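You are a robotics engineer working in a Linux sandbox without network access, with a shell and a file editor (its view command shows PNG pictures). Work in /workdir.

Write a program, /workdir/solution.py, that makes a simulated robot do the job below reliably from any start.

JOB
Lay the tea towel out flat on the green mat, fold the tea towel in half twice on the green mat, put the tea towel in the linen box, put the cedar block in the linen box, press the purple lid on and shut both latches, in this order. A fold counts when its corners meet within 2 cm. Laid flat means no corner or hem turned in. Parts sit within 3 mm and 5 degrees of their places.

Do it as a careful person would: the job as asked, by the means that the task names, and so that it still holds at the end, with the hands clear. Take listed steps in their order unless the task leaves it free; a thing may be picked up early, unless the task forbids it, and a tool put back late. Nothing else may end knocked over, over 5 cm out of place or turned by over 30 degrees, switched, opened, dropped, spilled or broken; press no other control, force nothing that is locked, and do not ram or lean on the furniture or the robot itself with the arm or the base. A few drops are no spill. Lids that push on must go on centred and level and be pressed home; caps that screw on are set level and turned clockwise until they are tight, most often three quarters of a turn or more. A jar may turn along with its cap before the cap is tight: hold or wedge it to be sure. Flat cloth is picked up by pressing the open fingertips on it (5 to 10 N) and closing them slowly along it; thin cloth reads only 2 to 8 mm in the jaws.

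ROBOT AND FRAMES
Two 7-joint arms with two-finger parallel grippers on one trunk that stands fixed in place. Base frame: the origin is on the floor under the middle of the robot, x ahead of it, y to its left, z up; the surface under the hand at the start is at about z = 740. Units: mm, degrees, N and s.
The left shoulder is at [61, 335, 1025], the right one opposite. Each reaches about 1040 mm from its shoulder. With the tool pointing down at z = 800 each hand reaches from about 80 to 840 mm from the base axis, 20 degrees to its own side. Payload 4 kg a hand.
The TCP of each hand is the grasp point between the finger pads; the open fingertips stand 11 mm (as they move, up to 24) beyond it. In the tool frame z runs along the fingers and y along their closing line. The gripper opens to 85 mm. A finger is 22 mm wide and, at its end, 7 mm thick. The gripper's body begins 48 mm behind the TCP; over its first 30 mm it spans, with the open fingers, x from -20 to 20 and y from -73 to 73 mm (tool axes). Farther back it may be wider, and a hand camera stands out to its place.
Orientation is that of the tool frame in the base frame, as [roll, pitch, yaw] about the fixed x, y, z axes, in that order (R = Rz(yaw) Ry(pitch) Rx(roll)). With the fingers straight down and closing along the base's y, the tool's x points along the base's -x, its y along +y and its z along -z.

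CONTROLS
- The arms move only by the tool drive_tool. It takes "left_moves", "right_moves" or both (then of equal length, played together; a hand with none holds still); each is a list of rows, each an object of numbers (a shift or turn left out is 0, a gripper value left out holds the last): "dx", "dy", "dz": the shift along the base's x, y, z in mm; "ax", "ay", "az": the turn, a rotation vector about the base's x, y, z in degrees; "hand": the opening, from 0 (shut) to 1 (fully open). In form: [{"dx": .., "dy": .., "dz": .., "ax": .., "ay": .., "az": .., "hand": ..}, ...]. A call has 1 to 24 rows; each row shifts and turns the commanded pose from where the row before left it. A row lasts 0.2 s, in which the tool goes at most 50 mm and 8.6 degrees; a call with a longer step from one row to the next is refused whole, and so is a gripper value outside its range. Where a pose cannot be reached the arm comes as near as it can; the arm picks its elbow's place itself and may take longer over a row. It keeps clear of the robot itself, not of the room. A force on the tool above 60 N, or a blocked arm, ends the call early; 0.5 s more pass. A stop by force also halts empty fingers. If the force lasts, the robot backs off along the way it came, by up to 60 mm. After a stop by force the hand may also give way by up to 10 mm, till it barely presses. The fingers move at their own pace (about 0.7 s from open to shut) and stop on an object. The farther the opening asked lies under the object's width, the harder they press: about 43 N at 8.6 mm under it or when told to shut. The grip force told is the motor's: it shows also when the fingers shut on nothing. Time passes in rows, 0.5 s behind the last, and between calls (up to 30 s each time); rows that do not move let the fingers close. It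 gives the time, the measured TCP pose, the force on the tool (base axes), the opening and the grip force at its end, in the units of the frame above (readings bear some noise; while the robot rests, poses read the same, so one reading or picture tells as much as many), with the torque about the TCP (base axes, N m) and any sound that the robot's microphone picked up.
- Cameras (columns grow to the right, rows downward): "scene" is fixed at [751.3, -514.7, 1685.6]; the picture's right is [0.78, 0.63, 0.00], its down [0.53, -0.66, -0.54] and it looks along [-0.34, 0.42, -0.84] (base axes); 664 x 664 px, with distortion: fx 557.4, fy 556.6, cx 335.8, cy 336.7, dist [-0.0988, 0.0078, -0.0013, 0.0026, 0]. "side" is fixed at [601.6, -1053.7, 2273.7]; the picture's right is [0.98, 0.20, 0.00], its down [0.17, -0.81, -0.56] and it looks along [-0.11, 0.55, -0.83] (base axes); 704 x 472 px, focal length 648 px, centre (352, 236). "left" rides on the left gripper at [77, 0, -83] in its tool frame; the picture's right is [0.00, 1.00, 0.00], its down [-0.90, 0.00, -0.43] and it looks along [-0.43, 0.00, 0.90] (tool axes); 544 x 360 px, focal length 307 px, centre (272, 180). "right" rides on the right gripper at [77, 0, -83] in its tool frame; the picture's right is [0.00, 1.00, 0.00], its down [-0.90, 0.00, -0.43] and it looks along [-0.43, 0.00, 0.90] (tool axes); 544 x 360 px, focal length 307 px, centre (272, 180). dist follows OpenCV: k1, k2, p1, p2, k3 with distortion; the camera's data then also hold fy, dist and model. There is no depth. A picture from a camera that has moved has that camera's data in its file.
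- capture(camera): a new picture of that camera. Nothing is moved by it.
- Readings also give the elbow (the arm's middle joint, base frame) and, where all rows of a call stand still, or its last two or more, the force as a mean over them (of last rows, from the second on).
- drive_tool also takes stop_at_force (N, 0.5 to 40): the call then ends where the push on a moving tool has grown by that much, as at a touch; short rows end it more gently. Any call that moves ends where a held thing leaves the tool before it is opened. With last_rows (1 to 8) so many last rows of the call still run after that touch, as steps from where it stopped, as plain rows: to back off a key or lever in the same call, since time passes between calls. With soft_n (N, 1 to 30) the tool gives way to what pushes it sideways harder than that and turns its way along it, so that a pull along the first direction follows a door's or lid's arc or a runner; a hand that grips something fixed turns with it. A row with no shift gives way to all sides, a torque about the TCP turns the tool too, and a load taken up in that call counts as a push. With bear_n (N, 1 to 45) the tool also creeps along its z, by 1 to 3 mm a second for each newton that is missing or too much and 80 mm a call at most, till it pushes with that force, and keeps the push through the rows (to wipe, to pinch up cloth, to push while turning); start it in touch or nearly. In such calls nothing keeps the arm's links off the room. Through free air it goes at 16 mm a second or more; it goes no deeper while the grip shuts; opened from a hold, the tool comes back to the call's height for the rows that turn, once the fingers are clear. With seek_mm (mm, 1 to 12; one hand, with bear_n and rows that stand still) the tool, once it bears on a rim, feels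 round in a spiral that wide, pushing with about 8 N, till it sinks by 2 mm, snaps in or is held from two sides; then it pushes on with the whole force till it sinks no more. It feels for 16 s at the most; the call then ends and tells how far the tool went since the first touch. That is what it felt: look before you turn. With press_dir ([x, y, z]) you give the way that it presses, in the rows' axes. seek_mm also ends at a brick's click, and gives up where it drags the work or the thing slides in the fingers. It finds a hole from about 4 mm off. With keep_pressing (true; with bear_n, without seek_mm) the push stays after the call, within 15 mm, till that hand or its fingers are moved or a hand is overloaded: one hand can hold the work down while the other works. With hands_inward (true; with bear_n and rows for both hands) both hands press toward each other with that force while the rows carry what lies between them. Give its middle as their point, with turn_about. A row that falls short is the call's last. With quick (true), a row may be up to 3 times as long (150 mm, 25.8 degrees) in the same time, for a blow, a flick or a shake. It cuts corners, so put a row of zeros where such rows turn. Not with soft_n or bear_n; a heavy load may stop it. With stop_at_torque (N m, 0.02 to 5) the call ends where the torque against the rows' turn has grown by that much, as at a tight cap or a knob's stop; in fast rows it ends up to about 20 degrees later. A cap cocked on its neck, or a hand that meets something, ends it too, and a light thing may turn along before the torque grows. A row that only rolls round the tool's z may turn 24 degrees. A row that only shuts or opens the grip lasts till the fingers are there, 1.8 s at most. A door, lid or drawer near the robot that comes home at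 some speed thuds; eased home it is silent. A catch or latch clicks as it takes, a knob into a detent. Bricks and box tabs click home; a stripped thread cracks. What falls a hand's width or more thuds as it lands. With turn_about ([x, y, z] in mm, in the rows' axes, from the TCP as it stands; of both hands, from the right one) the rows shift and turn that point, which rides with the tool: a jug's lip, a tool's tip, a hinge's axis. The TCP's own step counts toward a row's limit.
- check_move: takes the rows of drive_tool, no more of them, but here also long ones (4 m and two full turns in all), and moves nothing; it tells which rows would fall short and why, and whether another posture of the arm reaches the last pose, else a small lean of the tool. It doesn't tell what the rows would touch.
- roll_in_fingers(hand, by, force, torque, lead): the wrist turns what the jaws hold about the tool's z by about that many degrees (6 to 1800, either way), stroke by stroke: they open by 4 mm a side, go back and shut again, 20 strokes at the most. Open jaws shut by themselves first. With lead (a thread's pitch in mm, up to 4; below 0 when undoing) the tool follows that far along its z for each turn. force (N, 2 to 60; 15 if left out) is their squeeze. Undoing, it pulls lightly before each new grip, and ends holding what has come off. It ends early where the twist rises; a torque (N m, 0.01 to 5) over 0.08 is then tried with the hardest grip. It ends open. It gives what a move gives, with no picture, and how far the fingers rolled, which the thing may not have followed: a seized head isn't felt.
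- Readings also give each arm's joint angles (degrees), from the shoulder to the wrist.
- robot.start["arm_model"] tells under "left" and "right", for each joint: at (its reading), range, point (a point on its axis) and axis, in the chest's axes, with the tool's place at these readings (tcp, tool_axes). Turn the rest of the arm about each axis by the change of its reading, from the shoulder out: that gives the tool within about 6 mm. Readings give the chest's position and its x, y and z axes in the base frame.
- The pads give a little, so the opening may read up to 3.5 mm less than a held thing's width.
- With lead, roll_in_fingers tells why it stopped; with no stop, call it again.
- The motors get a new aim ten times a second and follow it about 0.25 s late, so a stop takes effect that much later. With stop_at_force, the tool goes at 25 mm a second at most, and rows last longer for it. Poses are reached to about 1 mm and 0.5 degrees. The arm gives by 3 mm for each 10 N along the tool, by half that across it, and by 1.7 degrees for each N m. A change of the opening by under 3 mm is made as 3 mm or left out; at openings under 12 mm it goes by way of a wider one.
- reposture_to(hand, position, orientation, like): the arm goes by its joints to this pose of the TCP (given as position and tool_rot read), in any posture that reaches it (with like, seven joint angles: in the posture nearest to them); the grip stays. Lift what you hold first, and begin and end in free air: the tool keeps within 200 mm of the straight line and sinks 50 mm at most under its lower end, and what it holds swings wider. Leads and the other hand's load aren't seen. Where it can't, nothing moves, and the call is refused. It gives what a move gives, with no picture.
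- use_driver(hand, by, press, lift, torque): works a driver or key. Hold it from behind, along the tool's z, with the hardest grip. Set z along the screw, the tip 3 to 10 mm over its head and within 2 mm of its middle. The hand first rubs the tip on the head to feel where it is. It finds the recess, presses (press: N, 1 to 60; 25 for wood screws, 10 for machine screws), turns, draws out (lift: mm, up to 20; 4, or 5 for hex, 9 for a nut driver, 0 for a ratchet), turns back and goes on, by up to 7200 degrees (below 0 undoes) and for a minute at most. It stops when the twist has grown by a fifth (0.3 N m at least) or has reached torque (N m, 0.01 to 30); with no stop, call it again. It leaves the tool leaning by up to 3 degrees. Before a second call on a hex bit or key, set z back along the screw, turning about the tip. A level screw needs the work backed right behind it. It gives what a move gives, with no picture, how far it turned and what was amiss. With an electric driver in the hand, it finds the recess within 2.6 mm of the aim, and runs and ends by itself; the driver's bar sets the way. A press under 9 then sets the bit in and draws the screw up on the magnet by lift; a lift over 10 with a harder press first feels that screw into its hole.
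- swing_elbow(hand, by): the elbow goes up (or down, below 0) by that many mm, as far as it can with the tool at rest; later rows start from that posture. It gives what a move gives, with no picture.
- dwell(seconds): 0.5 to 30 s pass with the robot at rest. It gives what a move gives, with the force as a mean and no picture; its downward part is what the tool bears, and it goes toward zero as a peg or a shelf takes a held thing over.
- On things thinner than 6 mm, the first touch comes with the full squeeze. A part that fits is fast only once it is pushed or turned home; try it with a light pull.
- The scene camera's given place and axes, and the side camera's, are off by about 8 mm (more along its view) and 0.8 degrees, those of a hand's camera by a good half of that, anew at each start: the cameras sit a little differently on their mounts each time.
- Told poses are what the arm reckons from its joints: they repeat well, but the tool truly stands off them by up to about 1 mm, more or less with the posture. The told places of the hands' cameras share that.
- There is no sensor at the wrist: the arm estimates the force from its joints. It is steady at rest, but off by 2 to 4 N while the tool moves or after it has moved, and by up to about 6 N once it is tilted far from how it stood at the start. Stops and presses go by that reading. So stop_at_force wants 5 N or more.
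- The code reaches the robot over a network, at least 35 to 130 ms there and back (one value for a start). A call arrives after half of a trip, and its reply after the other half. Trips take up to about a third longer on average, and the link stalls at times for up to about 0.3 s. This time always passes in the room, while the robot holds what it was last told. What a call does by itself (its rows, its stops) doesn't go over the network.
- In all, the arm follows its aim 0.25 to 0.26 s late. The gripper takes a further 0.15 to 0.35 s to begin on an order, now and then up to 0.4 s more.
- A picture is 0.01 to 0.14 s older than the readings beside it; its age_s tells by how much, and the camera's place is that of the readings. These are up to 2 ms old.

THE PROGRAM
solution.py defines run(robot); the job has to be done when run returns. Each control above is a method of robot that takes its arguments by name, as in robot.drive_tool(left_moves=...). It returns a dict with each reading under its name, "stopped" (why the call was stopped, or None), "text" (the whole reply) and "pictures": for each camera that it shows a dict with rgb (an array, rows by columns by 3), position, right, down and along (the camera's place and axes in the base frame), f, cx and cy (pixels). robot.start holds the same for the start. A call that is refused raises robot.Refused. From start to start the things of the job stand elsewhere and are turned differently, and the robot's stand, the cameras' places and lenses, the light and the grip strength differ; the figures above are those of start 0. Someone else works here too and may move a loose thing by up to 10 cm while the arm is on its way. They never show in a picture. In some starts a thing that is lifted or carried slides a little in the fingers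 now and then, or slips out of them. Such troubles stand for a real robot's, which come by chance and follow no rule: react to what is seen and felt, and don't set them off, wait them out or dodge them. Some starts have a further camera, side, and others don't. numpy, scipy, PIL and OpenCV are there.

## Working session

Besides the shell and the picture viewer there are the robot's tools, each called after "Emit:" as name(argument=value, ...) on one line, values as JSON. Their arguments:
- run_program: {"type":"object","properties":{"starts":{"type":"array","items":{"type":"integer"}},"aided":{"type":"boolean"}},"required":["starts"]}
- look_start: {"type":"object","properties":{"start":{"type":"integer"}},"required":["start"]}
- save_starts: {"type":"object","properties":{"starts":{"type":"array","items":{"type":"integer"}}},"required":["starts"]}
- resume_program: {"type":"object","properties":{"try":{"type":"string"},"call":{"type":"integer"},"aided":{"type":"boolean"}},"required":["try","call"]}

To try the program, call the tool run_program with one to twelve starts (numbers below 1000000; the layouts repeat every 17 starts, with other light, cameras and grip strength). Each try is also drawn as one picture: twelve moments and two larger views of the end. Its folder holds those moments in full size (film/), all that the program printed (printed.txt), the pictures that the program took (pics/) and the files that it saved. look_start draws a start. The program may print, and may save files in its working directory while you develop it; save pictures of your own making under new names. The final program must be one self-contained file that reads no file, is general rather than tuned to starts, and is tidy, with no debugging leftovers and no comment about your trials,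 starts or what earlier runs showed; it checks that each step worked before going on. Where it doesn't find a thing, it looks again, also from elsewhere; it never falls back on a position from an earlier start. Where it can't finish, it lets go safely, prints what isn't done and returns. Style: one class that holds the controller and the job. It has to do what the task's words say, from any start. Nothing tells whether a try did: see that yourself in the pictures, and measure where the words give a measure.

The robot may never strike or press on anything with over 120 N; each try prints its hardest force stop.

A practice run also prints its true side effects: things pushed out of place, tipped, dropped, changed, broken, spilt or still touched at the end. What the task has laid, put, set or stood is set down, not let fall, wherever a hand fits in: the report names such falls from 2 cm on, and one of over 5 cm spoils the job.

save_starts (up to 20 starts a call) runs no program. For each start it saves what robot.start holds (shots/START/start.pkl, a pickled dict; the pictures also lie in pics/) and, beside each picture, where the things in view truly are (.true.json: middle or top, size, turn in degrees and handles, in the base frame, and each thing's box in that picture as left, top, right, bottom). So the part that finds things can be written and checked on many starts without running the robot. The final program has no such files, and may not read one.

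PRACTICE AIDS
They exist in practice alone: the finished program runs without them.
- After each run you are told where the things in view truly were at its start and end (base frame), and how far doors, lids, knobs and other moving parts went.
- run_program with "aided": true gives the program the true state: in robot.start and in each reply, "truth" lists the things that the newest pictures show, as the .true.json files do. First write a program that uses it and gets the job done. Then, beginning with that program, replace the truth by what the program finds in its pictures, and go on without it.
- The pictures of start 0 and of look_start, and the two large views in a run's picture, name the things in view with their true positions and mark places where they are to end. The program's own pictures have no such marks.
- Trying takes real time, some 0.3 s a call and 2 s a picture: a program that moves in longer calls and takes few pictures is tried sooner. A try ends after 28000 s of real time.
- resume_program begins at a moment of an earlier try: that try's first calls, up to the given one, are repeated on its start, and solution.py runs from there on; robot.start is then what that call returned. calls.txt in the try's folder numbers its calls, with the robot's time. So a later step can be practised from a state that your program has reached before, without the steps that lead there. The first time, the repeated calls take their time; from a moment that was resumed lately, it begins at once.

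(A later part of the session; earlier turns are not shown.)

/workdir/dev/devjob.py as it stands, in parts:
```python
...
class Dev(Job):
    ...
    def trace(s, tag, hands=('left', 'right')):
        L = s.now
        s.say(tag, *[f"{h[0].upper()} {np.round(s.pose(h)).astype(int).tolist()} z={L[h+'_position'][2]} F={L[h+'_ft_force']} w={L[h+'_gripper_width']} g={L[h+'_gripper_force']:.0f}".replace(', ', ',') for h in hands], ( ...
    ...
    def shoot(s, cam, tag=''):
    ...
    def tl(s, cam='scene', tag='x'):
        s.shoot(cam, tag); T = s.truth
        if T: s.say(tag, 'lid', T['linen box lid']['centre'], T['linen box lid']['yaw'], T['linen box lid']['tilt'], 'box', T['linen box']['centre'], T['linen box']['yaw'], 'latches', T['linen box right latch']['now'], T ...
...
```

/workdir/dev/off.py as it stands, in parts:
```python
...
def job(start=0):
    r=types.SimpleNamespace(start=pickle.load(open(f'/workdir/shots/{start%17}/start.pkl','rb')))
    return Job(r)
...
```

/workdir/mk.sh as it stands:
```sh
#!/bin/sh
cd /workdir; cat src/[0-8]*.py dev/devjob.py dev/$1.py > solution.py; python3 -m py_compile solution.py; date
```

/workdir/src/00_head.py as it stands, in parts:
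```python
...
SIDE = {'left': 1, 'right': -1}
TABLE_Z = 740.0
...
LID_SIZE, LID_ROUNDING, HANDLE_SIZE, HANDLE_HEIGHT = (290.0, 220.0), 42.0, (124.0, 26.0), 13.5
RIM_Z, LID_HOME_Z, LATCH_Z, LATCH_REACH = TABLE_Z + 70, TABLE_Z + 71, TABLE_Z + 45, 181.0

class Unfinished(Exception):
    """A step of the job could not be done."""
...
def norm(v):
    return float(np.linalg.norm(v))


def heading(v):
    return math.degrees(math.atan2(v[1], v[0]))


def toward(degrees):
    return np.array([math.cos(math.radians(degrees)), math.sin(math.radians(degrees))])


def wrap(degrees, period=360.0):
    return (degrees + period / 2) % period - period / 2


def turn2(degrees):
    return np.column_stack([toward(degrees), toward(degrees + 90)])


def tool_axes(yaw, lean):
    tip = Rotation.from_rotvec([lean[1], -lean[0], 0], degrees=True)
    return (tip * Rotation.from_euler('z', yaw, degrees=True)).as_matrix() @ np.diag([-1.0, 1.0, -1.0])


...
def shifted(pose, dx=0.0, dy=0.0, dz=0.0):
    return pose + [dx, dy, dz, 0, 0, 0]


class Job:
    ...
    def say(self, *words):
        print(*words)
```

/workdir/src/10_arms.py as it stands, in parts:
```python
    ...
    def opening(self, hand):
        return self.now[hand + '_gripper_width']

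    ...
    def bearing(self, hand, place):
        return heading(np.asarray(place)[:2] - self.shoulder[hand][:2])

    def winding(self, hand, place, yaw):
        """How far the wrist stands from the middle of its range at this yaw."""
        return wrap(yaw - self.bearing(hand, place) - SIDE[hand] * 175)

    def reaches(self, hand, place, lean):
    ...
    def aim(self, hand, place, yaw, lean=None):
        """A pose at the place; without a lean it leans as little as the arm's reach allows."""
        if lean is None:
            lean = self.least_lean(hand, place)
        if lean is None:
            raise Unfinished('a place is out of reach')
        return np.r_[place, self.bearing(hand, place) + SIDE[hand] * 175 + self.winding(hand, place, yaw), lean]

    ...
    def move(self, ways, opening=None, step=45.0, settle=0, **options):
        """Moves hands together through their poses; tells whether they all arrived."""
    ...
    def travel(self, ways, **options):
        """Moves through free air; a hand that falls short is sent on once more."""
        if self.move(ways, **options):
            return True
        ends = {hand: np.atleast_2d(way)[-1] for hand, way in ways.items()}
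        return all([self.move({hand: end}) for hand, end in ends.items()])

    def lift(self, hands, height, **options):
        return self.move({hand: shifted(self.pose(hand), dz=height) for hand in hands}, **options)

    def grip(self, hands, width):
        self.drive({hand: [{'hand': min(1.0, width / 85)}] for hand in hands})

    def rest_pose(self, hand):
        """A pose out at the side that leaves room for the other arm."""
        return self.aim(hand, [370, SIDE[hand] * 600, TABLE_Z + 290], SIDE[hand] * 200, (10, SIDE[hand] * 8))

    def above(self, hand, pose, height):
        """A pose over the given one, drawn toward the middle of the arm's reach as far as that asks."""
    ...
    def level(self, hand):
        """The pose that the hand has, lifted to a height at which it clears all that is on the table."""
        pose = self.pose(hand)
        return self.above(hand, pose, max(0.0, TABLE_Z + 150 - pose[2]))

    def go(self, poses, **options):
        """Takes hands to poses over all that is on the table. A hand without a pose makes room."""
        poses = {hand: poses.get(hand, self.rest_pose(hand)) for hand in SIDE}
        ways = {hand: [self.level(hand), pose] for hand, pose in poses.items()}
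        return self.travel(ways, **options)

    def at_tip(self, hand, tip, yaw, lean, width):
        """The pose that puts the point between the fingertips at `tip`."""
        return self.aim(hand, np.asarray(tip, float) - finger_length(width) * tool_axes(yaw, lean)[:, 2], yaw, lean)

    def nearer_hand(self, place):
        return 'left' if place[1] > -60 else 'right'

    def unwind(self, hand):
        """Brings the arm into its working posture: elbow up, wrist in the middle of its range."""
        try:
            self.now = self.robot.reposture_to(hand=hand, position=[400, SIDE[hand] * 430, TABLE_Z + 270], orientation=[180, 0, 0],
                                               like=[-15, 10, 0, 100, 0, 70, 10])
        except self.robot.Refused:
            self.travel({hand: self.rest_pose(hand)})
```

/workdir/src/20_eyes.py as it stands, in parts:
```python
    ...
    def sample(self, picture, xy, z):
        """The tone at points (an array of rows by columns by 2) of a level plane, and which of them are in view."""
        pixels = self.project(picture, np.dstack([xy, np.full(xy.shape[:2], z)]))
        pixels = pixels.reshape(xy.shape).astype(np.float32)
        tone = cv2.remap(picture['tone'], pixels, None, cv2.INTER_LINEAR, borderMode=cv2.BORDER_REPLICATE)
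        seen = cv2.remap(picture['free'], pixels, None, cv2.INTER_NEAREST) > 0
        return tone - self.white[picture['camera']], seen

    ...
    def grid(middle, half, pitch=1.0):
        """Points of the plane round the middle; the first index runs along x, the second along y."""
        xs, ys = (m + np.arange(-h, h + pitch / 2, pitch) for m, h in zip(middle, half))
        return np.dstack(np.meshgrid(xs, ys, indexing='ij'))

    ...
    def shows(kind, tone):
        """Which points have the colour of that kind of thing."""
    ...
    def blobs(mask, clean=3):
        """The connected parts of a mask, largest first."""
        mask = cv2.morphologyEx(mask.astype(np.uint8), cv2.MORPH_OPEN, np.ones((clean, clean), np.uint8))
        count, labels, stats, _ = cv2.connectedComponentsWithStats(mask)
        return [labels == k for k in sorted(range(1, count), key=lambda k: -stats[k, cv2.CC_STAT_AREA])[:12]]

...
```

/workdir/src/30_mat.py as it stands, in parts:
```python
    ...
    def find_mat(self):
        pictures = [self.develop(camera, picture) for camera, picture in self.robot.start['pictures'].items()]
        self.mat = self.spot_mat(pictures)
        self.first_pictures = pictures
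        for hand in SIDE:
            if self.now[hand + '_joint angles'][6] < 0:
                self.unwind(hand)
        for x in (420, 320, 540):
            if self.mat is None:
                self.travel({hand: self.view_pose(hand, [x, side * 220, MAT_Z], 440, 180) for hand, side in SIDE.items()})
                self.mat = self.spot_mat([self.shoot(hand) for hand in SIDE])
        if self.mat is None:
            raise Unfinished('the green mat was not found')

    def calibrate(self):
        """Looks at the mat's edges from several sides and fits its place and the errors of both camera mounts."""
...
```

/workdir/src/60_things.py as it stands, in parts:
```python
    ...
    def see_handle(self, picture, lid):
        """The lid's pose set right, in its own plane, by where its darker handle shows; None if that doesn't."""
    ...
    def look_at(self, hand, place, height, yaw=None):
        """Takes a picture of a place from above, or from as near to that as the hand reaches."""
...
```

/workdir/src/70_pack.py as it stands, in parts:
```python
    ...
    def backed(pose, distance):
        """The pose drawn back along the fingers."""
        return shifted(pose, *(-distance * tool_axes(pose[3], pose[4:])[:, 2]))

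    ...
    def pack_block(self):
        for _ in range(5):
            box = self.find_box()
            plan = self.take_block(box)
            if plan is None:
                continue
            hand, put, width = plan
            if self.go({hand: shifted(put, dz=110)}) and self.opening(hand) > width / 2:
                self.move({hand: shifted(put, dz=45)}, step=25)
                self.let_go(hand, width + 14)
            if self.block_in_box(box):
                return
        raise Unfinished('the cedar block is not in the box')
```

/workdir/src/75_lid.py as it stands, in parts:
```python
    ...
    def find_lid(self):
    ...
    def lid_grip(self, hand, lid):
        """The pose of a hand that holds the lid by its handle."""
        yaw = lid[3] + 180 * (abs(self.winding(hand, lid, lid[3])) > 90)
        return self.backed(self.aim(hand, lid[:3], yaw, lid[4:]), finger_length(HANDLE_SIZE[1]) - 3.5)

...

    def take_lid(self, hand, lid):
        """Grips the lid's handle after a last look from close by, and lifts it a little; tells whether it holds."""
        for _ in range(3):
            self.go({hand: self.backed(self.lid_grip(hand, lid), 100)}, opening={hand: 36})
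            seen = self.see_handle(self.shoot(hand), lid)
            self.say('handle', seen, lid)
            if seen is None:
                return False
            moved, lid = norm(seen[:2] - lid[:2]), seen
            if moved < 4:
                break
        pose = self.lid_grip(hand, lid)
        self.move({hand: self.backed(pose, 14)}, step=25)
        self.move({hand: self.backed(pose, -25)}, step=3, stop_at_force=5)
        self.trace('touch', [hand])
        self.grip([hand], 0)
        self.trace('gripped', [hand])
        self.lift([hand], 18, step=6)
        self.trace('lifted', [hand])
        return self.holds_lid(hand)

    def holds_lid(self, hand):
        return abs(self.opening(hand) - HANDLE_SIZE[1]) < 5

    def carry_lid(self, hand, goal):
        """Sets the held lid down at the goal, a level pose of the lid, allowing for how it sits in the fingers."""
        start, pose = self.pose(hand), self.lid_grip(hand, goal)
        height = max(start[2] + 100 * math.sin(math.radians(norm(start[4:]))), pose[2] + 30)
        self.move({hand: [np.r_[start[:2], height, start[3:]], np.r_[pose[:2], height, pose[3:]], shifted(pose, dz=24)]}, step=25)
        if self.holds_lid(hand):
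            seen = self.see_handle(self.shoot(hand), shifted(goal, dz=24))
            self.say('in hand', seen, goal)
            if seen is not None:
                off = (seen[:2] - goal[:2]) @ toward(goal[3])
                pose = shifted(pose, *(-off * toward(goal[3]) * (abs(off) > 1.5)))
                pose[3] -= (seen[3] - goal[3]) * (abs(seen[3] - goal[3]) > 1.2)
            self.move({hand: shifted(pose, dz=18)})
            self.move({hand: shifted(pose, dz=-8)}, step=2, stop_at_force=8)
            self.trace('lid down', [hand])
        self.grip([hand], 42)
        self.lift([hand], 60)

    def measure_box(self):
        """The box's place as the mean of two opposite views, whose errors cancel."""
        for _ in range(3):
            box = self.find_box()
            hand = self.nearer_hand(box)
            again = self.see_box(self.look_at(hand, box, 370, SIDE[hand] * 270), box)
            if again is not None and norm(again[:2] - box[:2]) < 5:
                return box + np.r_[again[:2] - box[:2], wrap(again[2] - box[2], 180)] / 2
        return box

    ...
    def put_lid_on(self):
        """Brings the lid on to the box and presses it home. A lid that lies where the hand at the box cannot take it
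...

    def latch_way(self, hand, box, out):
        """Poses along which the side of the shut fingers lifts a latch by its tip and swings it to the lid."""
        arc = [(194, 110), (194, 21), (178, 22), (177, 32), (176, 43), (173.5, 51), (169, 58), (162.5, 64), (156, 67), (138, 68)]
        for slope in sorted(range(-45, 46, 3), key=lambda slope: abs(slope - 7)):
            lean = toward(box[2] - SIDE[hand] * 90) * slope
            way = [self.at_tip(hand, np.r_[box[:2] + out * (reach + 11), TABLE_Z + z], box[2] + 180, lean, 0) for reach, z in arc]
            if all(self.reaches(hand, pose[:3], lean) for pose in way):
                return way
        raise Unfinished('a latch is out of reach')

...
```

```bash
cd /workdir && for r in runs/034*; do echo == $r; grep -v " cap " $r/log.txt | sed 's/ [0-9]*r\]/]/' | cut -c1-210; done
```

```text
== runs/034_start17
[20s] SHORT left [397.9, 483.2, 1081.9, 90.0, -0.0, -25.5] err [-5.6, 18.4, -9.0, 18.2, 1.8, 6.1] [-175, -43, -84, 84, -47, 117, 156]
[20s] SHORT right [370.0, -600.0, 1030.0, -200.0, 10.0, -8.0] err [9.2, 21.0, -2.6, 14.5, -1.0, 4.2] [-165, -43, -75, 100, -51, 88, 87]
[21s] SHORT left [397.9, 483.2, 1081.9, 90.0, -0.0, -25.5] err [-4.0, 10.6, -6.4, 12.7, 1.4, 4.5] [-175, -42, -86, 83, -47, 117, 159]
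[25s] lid [388.8, 336.7, 751.3, 0.1, 0.5, 0.5]
[29s] handle [388.3, 337.2, 751.3, -0.1, 0.0, 0.0] [388.8, 336.7, 751.3, 0.1, 0.0, 0.0]
[32s] touch L [389,337,773,180,0,0] z=772.6 F=[-0.9,2.1,0.9] w=36.0 g=0 in row 7 (left hand): the force 
[34s] gripped L [389,337,774,180,0,0] z=773.6 F=[-1.5,2.4,3.9] w=26.7 g=24 
[35s] lifted L [388,337,791,180,0,0] z=790.6 F=[-0.3,1.7,-1.5] w=26.7 g=24 
[39s] in hand [379.3, -11.6, 780.5, -0.9, 0.0, 0.0] [379.8, -9.8, 756.5, 0.0, 0.0, 0.0]
[43s] lid down L [380,-10,776,180,0,0] z=776.5 F=[-0.3,1.0,-0.1] w=26.7 g=24 in row 13 (left hand): the force
[52s] lid [379.7, -11.0, 752.3, -0.0, -0.1, 0.7]
[66s] handle [378.5, -9.5, 752.3, -0.1, 0.0, 0.0] [379.7, -11.0, 752.3, -0.0, -0.0, 0.0]
[69s] touch R [379,-10,776,-180,0,0] z=776.0 F=[0.5,1.3,2.1] w=36.0 g=0 in row 6 (right hand): the force
[70s] gripped R [379,-9,777,-180,0,0] z=776.8 F=[-0.1,0.4,3.5] w=26.7 g=24 
[71s] lifted R [379,-10,794,-180,0,0] z=793.9 F=[-0.5,0.8,-1.6] w=26.7 g=23 
[76s] in hand [425.3, -366.7, 835.0, -0.8, 0.0, 0.0] [424.8, -367.5, 811.0, -0.0, 0.0, 0.0]
[80s] SOUND heard snap
[80s] lid down R [426,-368,831,-180,0,0] z=831.3 F=[-0.6,1.1,1.3] w=26.7 g=24 in row 14 (right hand): the forc
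[86s] SHORT right [424.8, -480.6, 1081.9, -90.0, -0.0, 25.5] err [-0.9, 6.9, -11.4, -4.9, -0.0, -1.9] [-175, -41, -93, 80, -48, 117, 159]
[87s] SHORT right [424.8, -480.6, 1081.9, -90.0, -0.0, 25.5] err [-0.8, 7.1, -9.6, -4.4, 0.2, -1.9] [-175, -41, -94, 80, -48, 117, 159]
[90s] SHORT right [496.8, -471.9, 1081.9, -90.0, -0.0, 25.5] err [-98.0, 2.0, -0.7, 0.1, -0.1, -0.3] [-175, -38, -94, 82, -44, 117, 166]
[92s] SHORT right [496.8, -471.9, 1081.9, -90.0, -0.0, 25.5] err [-87.5, 3.2, -1.2, 0.1, -0.0, -0.3] [-175, -39, -94, 81, -45, 117, 164]
[92s] lid [427.1, -366.2, 808.0, 0.0, 0.3, 0.2]
[99s] press R [428,-366,837,-180,0,0] z=836.7 F=[-6.3,3.5,30.6] w=0.0 g=14 
[100s] SHORT right [427.6, -365.6, 916.7, -180.1, -0.1, 0.4] err [-0.7, 0.1, -11.9, 0.0, -0.0, -0.1] [-137, -63, -75, 111, -60, 93, 73]
[100s] x lid [428.0, -368.0, 807.0] -180.0 0 box [428.0, -368.0, 775.0] -180.0 latches 118.2 118.2
[103s] box [426.8, -367.1, 0.0]
[124s] hold L [460,-311,837,257,8,-13] z=837.4 F=[-3.2,5.2,28.9] w=0.0 g=19 
[133s] half L [461,-312,838,257,8,-13] z=837.5 F=[-1.1,2.6,28.3] w=0.0 g=19 R [240,-379,804,-180,0,30] z=804.5 F=[-1.5,1.9,0.7] w=0.0 g=20 
[133s] x lid [429.0, -370.0, 807.0] 180.0 0 box [429.0, -370.0, 775.0] 180.0 latches 106.0 118.4
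[136s] swung L [464,-312,838,257,9,-13] z=837.6 F=[2.6,1.8,22.7] w=0.0 g=19 R [256,-379,831,-180,-1,30] z=831.0 F=[-14.8,-1.3,13.8] w=0.0 g=19 
[136s] x lid [432.0, -370.0, 807.0] -180.0 0 box [432.0, -370.0, 775.0] -180.0 latches 48.8 118.5
[138s] pushed L [465,-312,838,257,9,-13] z=837.5 F=[3.0,5.1,29.8] w=0.0 g=19 R [262,-380,835,-180,-1,30] z=834.9 F=[-4.7,0.1,4.8] w=0.0 g=20 in row 6 (right hand): the force
[138s] x lid [434.0, -370.0, 807.0] -180.0 0 box [434.0, -370.0, 775.0] -180.0 latches 38.9 118.6
[149s] half L [463,-312,837,257,9,-13] z=837.4 F=[1.1,3.3,28.9] w=0.0 g=20 R [616,-370,808,-180,0,6] z=808.3 F=[1.6,0.0,1.2] w=0.0 g=14 
[149s] x lid [432.0, -371.0, 807.0] -180.0 0 box [432.0, -371.0, 775.0] -180.0 latches 61.8 69.2
[153s] swung L [463,-312,837,257,9,-13] z=837.4 F=[0.8,3.3,29.0] w=0.0 g=20 R [593,-369,830,-180,0,6] z=829.7 F=[0.0,1.2,1.3] w=0.0 g=19 
[153s] x lid [432.0, -371.0, 807.0] -180.0 0 box [431.0, -371.0, 775.0] -180.0 latches 61.9 -0.0
[155s] pushed L [457,-314,838,257,8,-13] z=837.7 F=[-6.3,3.7,28.0] w=0.0 g=20 R [584,-374,832,-180,1,5] z=832.4 F=[11.9,-2.5,-4.2] w=0.0 g=14 
[155s] x lid [423.0, -371.0, 807.0] 179.0 0 box [423.0, -371.0, 775.0] 179.0 latches 62.0 -0.0
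[159s] SHORT left [457.5, -313.6, 917.7, 256.8, 7.9, -13.0] err [1.7, 3.6, -22.1, -0.0, -0.4, 1.0] [-107, -76, -83, 34, -92, 91, -114]
[164s] x lid [423.0, -370.0, 807.0] 179.0 0 box [423.0, -370.0, 775.0] 179.0 latches 62.0 -0.0
== runs/034_start22
[25s] lid [491.6, 386.4, 750.2, 0.2, 0.5, 0.4]
[30s] handle [489.4, 386.7, 750.2, 0.1, 0.0, 0.0] [491.6, 386.4, 750.2, 0.2, 0.0, 0.0]
[33s] touch L [490,386,773,180,0,0] z=772.9 F=[2.5,-0.9,3.1] w=36.1 g=0 in row 6 (left hand): the force 
[34s] gripped L [490,386,774,180,0,0] z=773.7 F=[2.6,-0.7,3.2] w=27.0 g=21 
[35s] lifted L [489,386,791,180,0,0] z=790.8 F=[-1.2,0.3,-2.6] w=27.0 g=21 
[39s] in hand [481.9, 38.8, 780.5, -2.8, 0.0, 0.0] [480.4, 39.0, 756.5, -0.0, 0.0, 0.0]
[43s] lid down L [479,39,777,183,0,0] z=776.6 F=[1.8,0.4,0.1] w=27.0 g=21 in row 14 (left hand): the force
[52s] lid [480.0, 37.4, 752.7, 3.3, 0.6, 0.4]
[66s] handle [478.8, 40.6, 752.7, 3.2, 0.0, 0.0] [480.0, 37.4, 752.7, 3.3, 0.0, 0.0]
[69s] touch R [479,42,775,-177,0,0] z=775.4 F=[-1.0,-1.0,2.6] w=36.1 g=0 in row 6 (right hand): the force
[70s] gripped R [479,40,776,-177,0,0] z=776.3 F=[-1.2,-0.1,3.9] w=27.0 g=21 
[72s] lifted R [479,41,793,-177,0,0] z=793.3 F=[-1.0,0.0,-1.3] w=27.0 g=21 
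[76s] in hand [529.3, -319.7, 835.0, -0.8, 0.0, 0.0] [525.8, -319.5, 811.0, 0.1, 0.0, 0.0]
[80s] SOUND heard snap
[80s] lid down R [522,-319,834,-180,0,0] z=834.4 F=[-0.9,0.7,1.0] w=27.0 g=21 in row 12 (right hand): the forc
[90s] lid [522.7, -319.2, 806.5, 0.1, 0.4, -0.0]
[97s] press R [523,-319,836,-180,1,0] z=836.5 F=[-6.6,-1.7,30.8] w=0.0 g=11 
[98s] SHORT right [523.3, -319.2, 916.5, -179.7, 0.5, -0.4] err [-0.6, 0.7, -15.4, 0.0, -0.2, 0.2] [-34, 44, -61, 94, 41, 66, -37]
[98s] x lid [524.0, -318.0, 807.0] -180.0 0 box [524.0, -318.0, 775.0] 180.0 latches 118.2 118.2
[102s] box [524.0, -320.0, -0.2]
[118s] hold L [557,-265,838,265,13,-15] z=838.2 F=[-4.0,7.7,27.4] w=0.0 g=17 
[128s] half L [558,-266,838,265,13,-15] z=838.0 F=[-1.3,4.9,27.1] w=0.0 g=17 R [336,-322,808,-180,0,6] z=808.1 F=[-1.5,0.2,2.0] w=0.0 g=16 
[128s] x lid [528.0, -322.0, 807.0] 180.0 0 box [528.0, -322.0, 775.0] 180.0 latches 118.4 118.4
[131s] swung L [561,-266,838,265,13,-15] z=838.1 F=[2.5,2.4,27.5] w=0.0 g=17 R [350,-323,833,-180,-1,6] z=832.6 F=[-11.5,-1.9,7.6] w=0.0 g=11 
[131s] x lid [531.0, -323.0, 807.0] -180.0 0 box [531.0, -323.0, 775.0] 180.0 latches 74.3 118.5
[133s] pushed L [566,-265,838,265,14,-15] z=838.1 F=[5.5,1.7,27.2] w=0.0 g=17 R [360,-322,835,-180,-1,6] z=835.4 F=[-2.5,-1.3,1.8] w=0.0 g=16 in row 8 (right hand): the force
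[133s] x lid [536.0, -322.0, 807.0] -179.0 0 box [536.0, -322.0, 775.0] -180.0 latches 56.8 118.5
[145s] SHORT left [559.3, -268.5, 918.1, 264.5, 13.3, -15.4] err [-5.3, 6.9, -32.4, -0.1, -1.6, 1.5] [47, 60, -9, 39, 9, 62, -138]
[151s] x lid [524.0, -317.0, 807.0] -179.0 0 box [524.0, -317.0, 775.0] -179.0 latches 64.4 114.9
```

```bash
cd /workdir
python3 - <<'E'
s=open('src/75_lid.py').read()
a=s.index("    def take_lid("); b=s.index("    def measure_box(")
s=s[:a]+'''    def take_lid(self, hand, lid):
        """Grips the lid's handle after a last look from close by; tells whether it is between the fingers."""
        for _ in range(3):
            self.go({hand: self.backed(self.lid_grip(hand, lid), 100)}, opening={hand: 36})
            seen = self.see_handle(self.shoot(hand), lid)
            self.say('handle', seen, lid)
            if seen is None:
                return False
            moved, lid = norm(seen[:2] - lid[:2]), seen
            if moved < 4:
                break
        pose = self.lid_grip(hand, lid)
        self.move({hand: self.backed(pose, 14)}, step=25)
        self.move({hand: self.backed(pose, -25)}, step=3, stop_at_force=5)
        self.grip([hand], 0)
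        self.trace('gripped', [hand])
        return self.holds_lid(hand)

    def holds_lid(self, hand):
        return abs(self.opening(hand) - HANDLE_SIZE[1]) < 5

    def handle_end(self, hand):
        """Where the held handle ends under the camera, along and across the tool's x axis."""
        pose, plane = self.pose(hand), self.grid((60, 0), (32, 30), 0.5)
        points = pose[:3] + np.insert(plane, 2, 20, axis=2) @ tool_axes(pose[3], pose[4:]).T
        green = cv2.GaussianBlur(self.sample(self.shoot(hand), points[..., :2], points[..., 2])[0][..., 1], (0, 0), 1)
        for blob in self.blobs(green < np.percentile(green, [8, 75]).mean(), 9)[:1]:
            return np.array([np.percentile(plane[blob][:, 0], 99), plane[blob][:, 1].mean()])
        return np.array([HANDLE_SIZE[0] / 2, 0])

    def carry_lid(self, hand, goal):
        """Sets the gripped lid down at the goal, a level pose of the lid, allowing for any slide in the fingers."""
        start, pose, end = self.pose(hand), self.lid_grip(hand, goal), self.handle_end(hand)
        height = max(start[2] + 18 + 100 * math.sin(math.radians(norm(start[4:]))), pose[2] + 26)
        self.lift([hand], 12, step=6)
        self.move({hand: [np.r_[start[:2], height, start[3:]], np.r_[pose[:2], height, pose[3:]], shifted(pose, dz=22)]}, step=25)
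        if self.holds_lid(hand):
            along, across = self.handle_end(hand) - end
            self.say('in hand', end, along, across); self.tl()
            pose = shifted(pose, *(toward(pose[3]) * along * (abs(along) > 1)))
            pose[3] += math.degrees(across / 46) * (abs(across) > 1)
            self.move({hand: shifted(pose, dz=18)})
            self.move({hand: shifted(pose, dz=-8)}, step=2, stop_at_force=8)
            self.trace('lid down', [hand])
        self.grip([hand], 42)
        self.lift([hand], 60)

'''+s[b:]
a=s.index("    def latch_way(")
s=s[:a]+'''    def latch_way(self, hand, place, out):
        """Poses along which the side of the shut fingers lifts a latch by its tip and swings it over the lid.
        They cut into the tip's arc by some mm, so that the light box gives way and the touch is never lost."""
        arc = [(190, 130), (190, 19), (174, 19), (173, 34), (171, 45), (166, 54), (158, 61.5), (151.5, 65), (143, 66), (160, 72)]
        across = toward(wrap(heading(out), 180) - SIDE[hand] * 90)
        for slope in sorted(range(-45, 46, 3), key=lambda slope: abs(slope - 7)):
            way = [self.at_tip(hand, np.r_[place + out * (reach + 11), TABLE_Z + z], wrap(heading(out), 180) + 180, across * slope, 0)
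                   for reach, z in arc]
            if all(self.reaches(hand, pose[:3], pose[4:]) for pose in way):
                return way
        raise Unfinished('a latch is out of reach')

    def see_latch(self, picture, lid, out):
        """How far a latch stands out from the lid's middle, and where along it the fingers have the most room."""
        plane, turn = self.grid((185, 0), (55, 66)), turn2(heading(out))
        tone, _ = self.sample(picture, lid[:2] + plane @ turn.T, LID_HOME_Z + 5)
        reach = max((plane[blob][:, 0].max() for blob in self.blobs(self.shows('purple', tone))[:1]), default=0)
        tone, _ = self.sample(picture, lid[:2] + plane @ turn.T, TABLE_Z + 32)
        clutter = plane[(tone[..., 0] > 0.4) & (plane[..., 0] > 175) & (plane[..., 0] < 222)][:, 1]
        aside = min((0, -18, 18, -33, 33), key=lambda aside: np.sum(np.abs(clutter - aside) < 32) // 40)
        return reach, lid[:2] + turn @ [0, aside]

    def shut_latches(self, lid):
        hand = self.nearer_hand(lid)
        for _ in range(8):
            picture = self.look_at(hand, lid, 380, SIDE[hand] * 90)
            seen = self.see_handle(picture, np.r_[lid[:2], LID_HOME_Z, lid[3], 0, 0])
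            if seen is None:
                lid = self.find_lid()
                continue
            lid = seen
            latches = [(*self.see_latch(picture, lid, out), out) for out in (toward(lid[3]), -toward(lid[3]))]
            reach, place, out = max(latches, key=lambda latch: latch[0])
            self.say('latches', latches[0][0], latches[1][0], place - lid[:2], lid); self.tl()
            if reach < LATCH_SHUT:
                return
            way = self.latch_way(hand, place, out)
            self.go({hand: way[0]}, opening=0)
            self.move({hand: shifted(way[1], dz=70)})
            if self.move({hand: way[1]}, step=5, stop_at_force=8):
                self.move({hand: way[2:]}, step=4)
            self.travel({hand: self.level(hand)})
        raise Unfinished('the latches are not both shut')
'''
open('src/75_lid.py','w').write(s)
s=open('src/00_head.py').read()
s=s.replace("RIM_Z, LID_HOME_Z, LATCH_Z, LATCH_REACH = TABLE_Z + 70, TABLE_Z + 71, TABLE_Z + 45, 181.0","RIM_Z, LID_HOME_Z, LATCH_Z = TABLE_Z + 70, TABLE_Z + 71, TABLE_Z + 45\nLATCH_REACH, LATCH_SHUT = 181.0, 156.0")
open('src/00_head.py','w').write(s)
s=open('src/10_arms.py').read()
a=s.index("    def go("); b=s.index("    def at_tip(")
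s=s[:a]+'''    def go(self, poses, loaded=False, **options):
        """Takes hands to poses over all that is on the table. A hand without a pose makes room."""
        poses = {hand: poses.get(hand, self.rest_pose(hand)) for hand in SIDE}
        arrived = self.travel({hand: [self.level(hand), pose] for hand, pose in poses.items()}, **options)
        for hand, pose in poses.items():
            if self.now[hand + '_joint angles'][1] < -20 and not loaded:
                self.unwind(hand, self.above(hand, pose, max(0.0, TABLE_Z + 230 - pose[2])))
                arrived = self.travel({hand: pose})
        return arrived

'''+s[b:]
a=s.index("    def unwind(")
s=s[:a]+'''    def unwind(self, hand, pose):
        """Takes the arm to a pose in its working posture: elbow up and ahead, the wrist wound as the yaw says."""
        self.travel({hand: self.above(hand, self.pose(hand), max(0.0, pose[2] - self.pose(hand)[2]))})
        turn = Rotation.from_matrix(tool_axes(pose[3], pose[4:])).as_euler('xyz', degrees=True)
        like = [self.bearing(hand, pose), 25, 0, 100, 0, 70, 5 - SIDE[hand] * self.winding(hand, pose, pose[3])]
        self.say('unwind', hand, self.now[hand + '_joint angles'], like)
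        try:
            self.now = self.robot.reposture_to(hand=hand, position=pose[:3].tolist(), orientation=turn.tolist(), like=like)
        except self.robot.Refused:
            self.say('refused')
            self.travel({hand: pose})
        self.say('unwound', self.now[hand + '_joint angles'])
'''
open('src/10_arms.py','w').write(s)
s=open('src/30_mat.py').read()
s=s.replace("self.unwind(hand)","self.unwind(hand, self.aim(hand, [400, SIDE[hand] * 430, TABLE_Z + 270], SIDE[hand] * 180))")
open('src/30_mat.py','w').write(s)
s=open('src/70_pack.py').read()
s=s.replace("self.go({hand: shifted(put, dz=110)})","self.go({hand: shifted(put, dz=110)}, loaded=True)")
open('src/70_pack.py','w').write(s)
E
python3 - <<'E'
import sys; sys.path.insert(0,'/workdir/dev')
from off import *
import os; os.chdir('/workdir')
j=job(0)
for h in SIDE: print(h, j.robot.start['arm_model'][h]['axis'], j.robot.start['arm_model'][h]['range'],j.robot.start['arm_model'][h]['at'])
for s in range(0,17,2):
    j=job(s); print([(round(j.bearing(h,j.pose(h))), np.round(j.now[h+'_joint angles']).astype(int).tolist()) for h in SIDE])
E
cat > dev/e35.py <<'E'
def run(robot):
    s = Dev(robot)
    try:
        s.find_mat(); s.calibrate(); s.pack_block()
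        lid = s.put_lid_on(); s.tl()
        s.shut_latches(lid); s.go({})
    except Exception:
        import traceback; s.say(traceback.format_exc())
E
./mk.sh e35
```

```text
left [[0.0, 0.0, -1.0], [0.1345, 0.9909, 0.0], [0.3289, -0.0446, 0.9433], [0.5903, 0.7894, -0.1684], [0.7974, -0.6026, -0.0299], [0.6029, 0.7978, 0.0002], [0.0005, -0.0001, -1.0]] [[-175.0, 175.0], [-126.0, 126.0], [-175.0, 175.0], [2.0, 145.0], [-175.0, 175.0], [-117.0, 117.0], [-175.0, 175.0]] [7.73, 19.38, -30.5, 74.87, 9.71, 88.26, 142.91]
right [[0.0, 0.0, 1.0], [0.6029, 0.7978, 0.0], [-0.261, 0.1972, -0.945], [-0.5768, 0.7531, 0.3164], [-0.7901, -0.6127, 0.0179], [-0.6128, 0.7902, -0.0002], [-0.0009, -0.0005, 1.0]] [[-175.0, 175.0], [-126.0, 126.0], [-175.0, 175.0], [2.0, 145.0], [-175.0, 175.0], [-117.0, 117.0], [-175.0, 175.0]] [-37.08, 19.09, -75.34, 86.08, 18.46, 88.91, 142.24]
[(-29, [8, 19, -30, 75, 10, 88, 143]), (18, [-37, 19, -75, 86, 18, 89, 142])]
[(-12, [-10, 21, -30, 88, 11, 73, 158]), (28, [5, 19, -33, 75, 10, 89, 143])]
[(-17, [-18, 33, -58, 82, 28, 80, 140]), (29, [7, 20, -33, 77, 11, 86, 141])]
[(-31, [15, 21, -25, 73, 9, 87, 142]), (12, [-28, 30, -65, 83, 27, 84, 143])]
[(40, [-26, 23, 22, 79, -9, 80, -132]), (20, [-22, 13, -51, 88, 10, 84, 150])]
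[(-20, [-4, 30, -39, 76, 18, 81, 145]), (11, [-31, 33, -70, 86, 31, 83, 140])]
[(-24, [-1, 14, -31, 86, 7, 82, 150]), (16, [-16, 29, -51, 80, 23, 81, 144])]
[(-29, [6, 21, -32, 84, 12, 78, 141]), (24, [-12, 17, -46, 88, 12, 80, 144])]
[(43, [-43, 6, 2, 98, 0, 77, -136]), (19, [-9, 31, -46, 79, 22, 79, 143])]
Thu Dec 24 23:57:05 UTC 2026
```

```bash
cd /workdir && sed -i 's/like = \[self.bearing(hand, pose), 25/like = [-SIDE[hand] * self.bearing(hand, pose), 25/' src/10_arms.py && ./mk.sh e35
```

```text
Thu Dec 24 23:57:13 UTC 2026
```

Emit:
run_program(starts=[17,22,25,31,33], aided=true)

```text
start 17: the program ran to its end; ended at 500 s after 325 calls; force stops 0; side effects: none; picture: runs/035_start17/film.png
truly, at the start (base frame, mm): tea towel middle [700.0, -63.0, 762.0], its own corners [[757.0, 39.0, 742.0], [650.0, -60.0, 741.0], [682.0, -189.0, 742.0], [801.0, -45.0, 741.0]], 24% lying open; green mat top [390.0, -20.0, 743.0], turned -90.0 degrees; linen box top [425.0, -368.0, 744.0], turned -180.0 degrees; cedar block middle [664.0, 218.0, 749.0], turned -156.0 degrees; linen box lid middle [390.0, 338.0, 749.0], turned -180.0 degrees; linen box middle [425.0, -368.0, 775.0], turned -180.0 degrees; linen box left latch middle [589.0, -368.0, 784.0], turned to 118.0 degrees (shut 0.0, open 120.0); tennis ball middle [656.0, -239.0, 778.0], turned 125.0 degrees; ball dish middle [656.0, -239.0, 755.0], turned -55.0 degrees; linen box right latch middle [262.0, -368.0, 784.0], turned to 118.0 degrees (shut 0.0, open 120.0)
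truly, at the end (base frame, mm): tea towel middle [700.0, -63.0, 762.0], its own corners [[757.0, 39.0, 742.0], [650.0, -60.0, 741.0], [682.0, -189.0, 742.0], [801.0, -45.0, 741.0]], 24% lying open; green mat top [390.0, -20.0, 743.0], turned -90.0 degrees; linen box top [427.0, -368.0, 744.0], turned 180.0 degrees; cedar block middle [427.0, -368.0, 752.0], turned 117.0 degrees; linen box lid middle [428.0, -367.0, 819.0], turned -177.0 degrees; linen box middle [427.0, -368.0, 775.0], turned 180.0 degrees; linen box left latch middle [590.0, -368.0, 784.0], turned to 118.9 degrees (shut 0.0, open 120.0); linen box right latch middle [264.0, -368.0, 784.0], turned to 118.9 degrees (shut 0.0, open 120.0); tennis ball middle [656.0, -239.0, 778.0], turned 125.0 degrees; pawn middle [395.0, 727.0, 760.0], turned -83.0 degrees; ball dish middle [656.0, -239.0, 755.0], turned -55.0 degrees; die middle [452.0, 727.0, 751.0], turned -85.0 degrees; pawn middle [395.0, 783.0, 760.0], turned -97.0 degrees; dice shaker middle [515.0, 727.0, 760.0], turned -87.0 degrees; counter tub middle [452.0, 783.0, 757.0], turned -92.0 degrees; counter tub middle [452.0, 839.0, 757.0], turned -93.0 degrees
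truly, parts that move: linen box left latch turns from 0 (shut) to 120 (open) degrees: 118 at the start, 118 to 118.9 on the way, 118.9 at the end; linen box right latch turns from 0 (shut) to 120 (open) degrees: 118 at the start, 118 to 118.9 on the way, 118.9 at the end

start 22: the program ran to its end; ended at 468 s after 307 calls; force stops 0; side effects: none; picture: runs/035_start22/film.png
truly, at the start (base frame, mm): tea towel middle [771.0, -15.0, 762.0], its own corners [[732.0, 114.0, 742.0], [717.0, -35.0, 741.0], [834.0, -85.0, 741.0], [838.0, 52.0, 741.0]], 23% lying open; green mat top [490.0, 30.0, 743.0], turned -90.0 degrees; linen box top [525.0, -318.0, 744.0], turned 180.0 degrees; cedar block middle [746.0, 441.0, 749.0], turned -73.0 degrees; linen box lid middle [490.0, 388.0, 749.0], turned 180.0 degrees; linen box middle [525.0, -318.0, 775.0], turned 180.0 degrees; linen box right latch middle [362.0, -318.0, 784.0], turned to 118.0 degrees (shut 0.0, open 120.0); linen box left latch middle [688.0, -318.0, 784.0], turned to 118.0 degrees (shut 0.0, open 120.0); tennis ball middle [750.0, -274.0, 778.0], turned 108.0 degrees; ball dish middle [750.0, -274.0, 755.0], turned -72.0 degrees
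truly, at the end (base frame, mm): tea towel middle [771.0, -15.0, 762.0], its own corners [[732.0, 114.0, 742.0], [717.0, -35.0, 741.0], [834.0, -85.0, 741.0], [838.0, 52.0, 741.0]], 23% lying open; green mat top [490.0, 30.0, 743.0], turned -90.0 degrees; linen box lid middle [528.0, -317.0, 819.0], turned -177.0 degrees; linen box middle [527.0, -317.0, 775.0], turned 180.0 degrees; linen box left latch middle [690.0, -317.0, 784.0], turned to 118.8 degrees (shut 0.0, open 120.0); linen box right latch middle [363.0, -316.0, 784.0], turned to 118.8 degrees (shut 0.0, open 120.0); tennis ball middle [750.0, -274.0, 778.0], turned 108.0 degrees; ball dish middle [750.0, -274.0, 755.0], turned -72.0 degrees; pawn middle [495.0, 777.0, 760.0], turned -83.0 degrees; die middle [552.0, 777.0, 751.0], turned -85.0 degrees; pawn middle [495.0, 833.0, 760.0], turned -97.0 degrees; counter tub middle [552.0, 833.0, 757.0], turned -92.0 degrees; dice shaker middle [615.0, 777.0, 760.0], turned -87.0 degrees; yellow t-shirt middle [825.0, -584.0, 776.0], its own corners (two of the hem, then the upper outer ends) [[755.0, -586.0, 745.0], [813.0, -584.0, 745.0], [852.0, -681.0, 745.0], [764.0, -506.0, 750.0]], the middle of its top edge [931.0, -600.0, 746.0], 21% lying open; wash basket middle [830.0, -595.0, 777.0], turned -90.0 degrees; counter tub middle [552.0, 889.0, 757.0], turned -93.0 degrees
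truly, parts that move: linen box right latch turns from 0 (shut) to 120 (open) degrees: 118 at the start, 118 to 118.8 on the way, 118.8 at the end; linen box left latch turns from 0 (shut) to 120 (open) degrees: 118 at the start, 118 to 118.8 on the way, 118.8 at the end

start 25: the program ran to its end; ended at 504 s after 324 calls; force stops 0; side effects: none; picture: runs/035_start25/film.png
truly, at the start (base frame, mm): tea towel middle [728.0, -6.0, 761.0], its own corners [[729.0, 116.0, 741.0], [679.0, -24.0, 741.0], [741.0, -135.0, 741.0], [809.0, 41.0, 741.0]], 24% lying open; green mat top [440.0, -20.0, 743.0], turned -90.0 degrees; linen box top [475.0, -368.0, 744.0], turned -180.0 degrees; cedar block middle [841.0, 236.0, 749.0], turned 114.0 degrees; linen box lid middle [440.0, 338.0, 749.0], turned -180.0 degrees; linen box middle [475.0, -368.0, 775.0], turned -180.0 degrees; linen box left latch middle [639.0, -368.0, 784.0], turned to 118.0 degrees (shut 0.0, open 120.0); tennis ball middle [744.0, -257.0, 778.0], turned 91.0 degrees; linen box right latch middle [312.0, -368.0, 784.0], turned to 118.0 degrees (shut 0.0, open 120.0); ball dish middle [744.0, -257.0, 755.0], turned -89.0 degrees; pawn middle [445.0, 727.0, 760.0], turned -83.0 degrees; die middle [502.0, 727.0, 751.0], turned -85.0 degrees; pawn middle [445.0, 783.0, 760.0], turned -97.0 degrees; counter tub middle [502.0, 783.0, 757.0], turned -92.0 degrees; dice shaker middle [565.0, 727.0, 760.0], turned -87.0 degrees
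truly, at the end (base frame, mm): tea towel middle [728.0, -6.0, 761.0], its own corners [[729.0, 116.0, 741.0], [679.0, -24.0, 741.0], [741.0, -135.0, 741.0], [809.0, 41.0, 741.0]], 24% lying open; green mat top [440.0, -20.0, 743.0], turned -90.0 degrees; linen box top [479.0, -368.0, 744.0], turned 180.0 degrees; cedar block middle [480.0, -371.0, 752.0], turned 31.0 degrees; linen box lid middle [479.0, -368.0, 807.0], turned 180.0 degrees; linen box middle [479.0, -368.0, 775.0], turned 180.0 degrees; linen box right latch middle [315.0, -368.0, 784.0], turned to 118.9 degrees (shut 0.0, open 120.0); linen box left latch middle [642.0, -368.0, 784.0], turned to 118.9 degrees (shut 0.0, open 120.0); tennis ball middle [744.0, -257.0, 778.0], turned 91.0 degrees; pawn middle [445.0, 727.0, 760.0], turned -83.0 degrees; ball dish middle [744.0, -257.0, 755.0], turned -89.0 degrees; die middle [502.0, 727.0, 751.0], turned -85.0 degrees; pawn middle [445.0, 783.0, 760.0], turned -97.0 degrees; counter tub middle [502.0, 783.0, 757.0], turned -92.0 degrees; dice shaker middle [565.0, 727.0, 760.0], turned -87.0 degrees; counter tub middle [502.0, 839.0, 757.0], turned -93.0 degrees
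truly, parts that move: linen box left latch turns from 0 (shut) to 120 (open) degrees: 118 at the start, 118 to 118.9 on the way, 118.9 at the end; linen box right latch turns from 0 (shut) to 120 (open) degrees: 118 at the start, 118 to 118.9 on the way, 118.9 at the end

start 31: the program ran to its end; ended at 479 s after 322 calls; force stops 0; side effects: none; picture: runs/035_start31/film.png
truly, at the start (base frame, mm): tea towel middle [794.0, -31.0, 763.0], its own corners [[759.0, 87.0, 741.0], [748.0, -57.0, 742.0], [829.0, -145.0, 741.0], [855.0, 42.0, 741.0]], 21% lying open; green mat top [490.0, -20.0, 743.0], turned -90.0 degrees; linen box top [525.0, -368.0, 744.0], turned -180.0 degrees; cedar block middle [682.0, 319.0, 749.0], turned 175.0 degrees; linen box lid middle [490.0, 338.0, 749.0], turned -180.0 degrees; linen box middle [525.0, -368.0, 775.0], turned -180.0 degrees; linen box right latch middle [362.0, -368.0, 784.0], turned to 118.0 degrees (shut 0.0, open 120.0); linen box left latch middle [689.0, -368.0, 784.0], turned to 118.0 degrees (shut 0.0, open 120.0); tennis ball middle [780.0, -284.0, 778.0], turned 79.0 degrees; ball dish middle [780.0, -284.0, 755.0], turned -101.0 degrees
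truly, at the end (base frame, mm): tea towel middle [794.0, -31.0, 763.0], its own corners [[759.0, 87.0, 741.0], [748.0, -57.0, 742.0], [829.0, -145.0, 741.0], [855.0, 42.0, 741.0]], 21% lying open; green mat top [490.0, -20.0, 743.0], turned -90.0 degrees; linen box top [531.0, -367.0, 744.0], turned -179.0 degrees; cedar block middle [535.0, -368.0, 752.0], turned 124.0 degrees; linen box lid middle [531.0, -367.0, 807.0], turned -180.0 degrees; linen box middle [531.0, -367.0, 775.0], turned -179.0 degrees; linen box right latch middle [367.0, -368.0, 784.0], turned to 119.1 degrees (shut 0.0, open 120.0); linen box left latch middle [694.0, -366.0, 784.0], turned to 119.1 degrees (shut 0.0, open 120.0); tennis ball middle [780.0, -284.0, 778.0], turned 79.0 degrees; ball dish middle [780.0, -284.0, 755.0], turned -101.0 degrees; pawn middle [495.0, 727.0, 760.0], turned -83.0 degrees; pawn middle [495.0, 783.0, 760.0], turned -97.0 degrees; die middle [552.0, 727.0, 751.0], turned -85.0 degrees; counter tub middle [552.0, 783.0, 757.0], turned -92.0 degrees; dice shaker middle [615.0, 727.0, 760.0], turned -87.0 degrees; counter tub middle [552.0, 839.0, 757.0], turned -93.0 degrees
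truly, parts that move: linen box right latch turns from 0 (shut) to 120 (open) degrees: 118 at the start, 118 to 119.1 on the way, 119.1 at the end; linen box left latch turns from 0 (shut) to 120 (open) degrees: 118 at the start, 118 to 119.1 on the way, 119.1 at the end

start 33: the program ran to its end; ended at 522 s after 324 calls; force stops 0; side effects: none; picture: runs/035_start33/film.png
truly, at the start (base frame, mm): tea towel middle [701.0, 42.0, 760.0], its own corners [[709.0, 161.0, 741.0], [646.0, 36.0, 741.0], [686.0, -75.0, 741.0], [786.0, 116.0, 741.0]], 26% lying open; green mat top [440.0, 30.0, 743.0], turned -90.0 degrees; linen box top [475.0, -318.0, 744.0], turned -180.0 degrees; cedar block middle [792.0, 166.0, 749.0], turned -175.0 degrees; linen box lid middle [440.0, 388.0, 749.0], turned -180.0 degrees; linen box middle [475.0, -318.0, 775.0], turned -180.0 degrees; linen box right latch middle [312.0, -318.0, 784.0], turned to 118.0 degrees (shut 0.0, open 120.0); linen box left latch middle [639.0, -318.0, 784.0], turned to 118.0 degrees (shut 0.0, open 120.0); tennis ball middle [690.0, -232.0, 778.0], turned 100.0 degrees; ball dish middle [690.0, -232.0, 755.0], turned -80.0 degrees; pawn middle [445.0, 777.0, 760.0], turned -83.0 degrees
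truly, at the end (base frame, mm): tea towel middle [701.0, 42.0, 760.0], its own corners [[709.0, 161.0, 741.0], [646.0, 36.0, 741.0], [686.0, -75.0, 741.0], [787.0, 115.0, 741.0]], 26% lying open; green mat top [440.0, 30.0, 743.0], turned -90.0 degrees; cedar block middle [483.0, -315.0, 752.0], turned 124.0 degrees; linen box lid middle [482.0, -317.0, 807.0], turned -179.0 degrees; pawn middle [445.0, 777.0, 760.0], turned -83.0 degrees; die middle [502.0, 777.0, 751.0], turned -85.0 degrees; linen box right latch middle [334.0, -321.0, 807.0], turned to 8.7 degrees (shut 0.0, open 120.0); pawn middle [445.0, 833.0, 760.0], turned -97.0 degrees; dice shaker middle [565.0, 777.0, 760.0], turned -87.0 degrees; counter tub middle [502.0, 833.0, 757.0], turned -92.0 degrees; linen box middle [482.0, -317.0, 775.0], turned -179.0 degrees; counter tub middle [502.0, 889.0, 757.0], turned -93.0 degrees; card pack middle [562.0, 865.0, 761.0], turned -94.0 degrees; linen box left latch middle [630.0, -314.0, 807.0], turned to 8.8 degrees (shut 0.0, open 120.0)
truly, parts that move: linen box right latch turns from 0 (shut) to 120 (open) degrees: 118 at the start, 8.7 to 119 on the way, 8.7 at the end; linen box left latch turns from 0 (shut) to 120 (open) degrees: 118 at the start, 8.6 to 118.8 on the way, 8.8 at the end
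```

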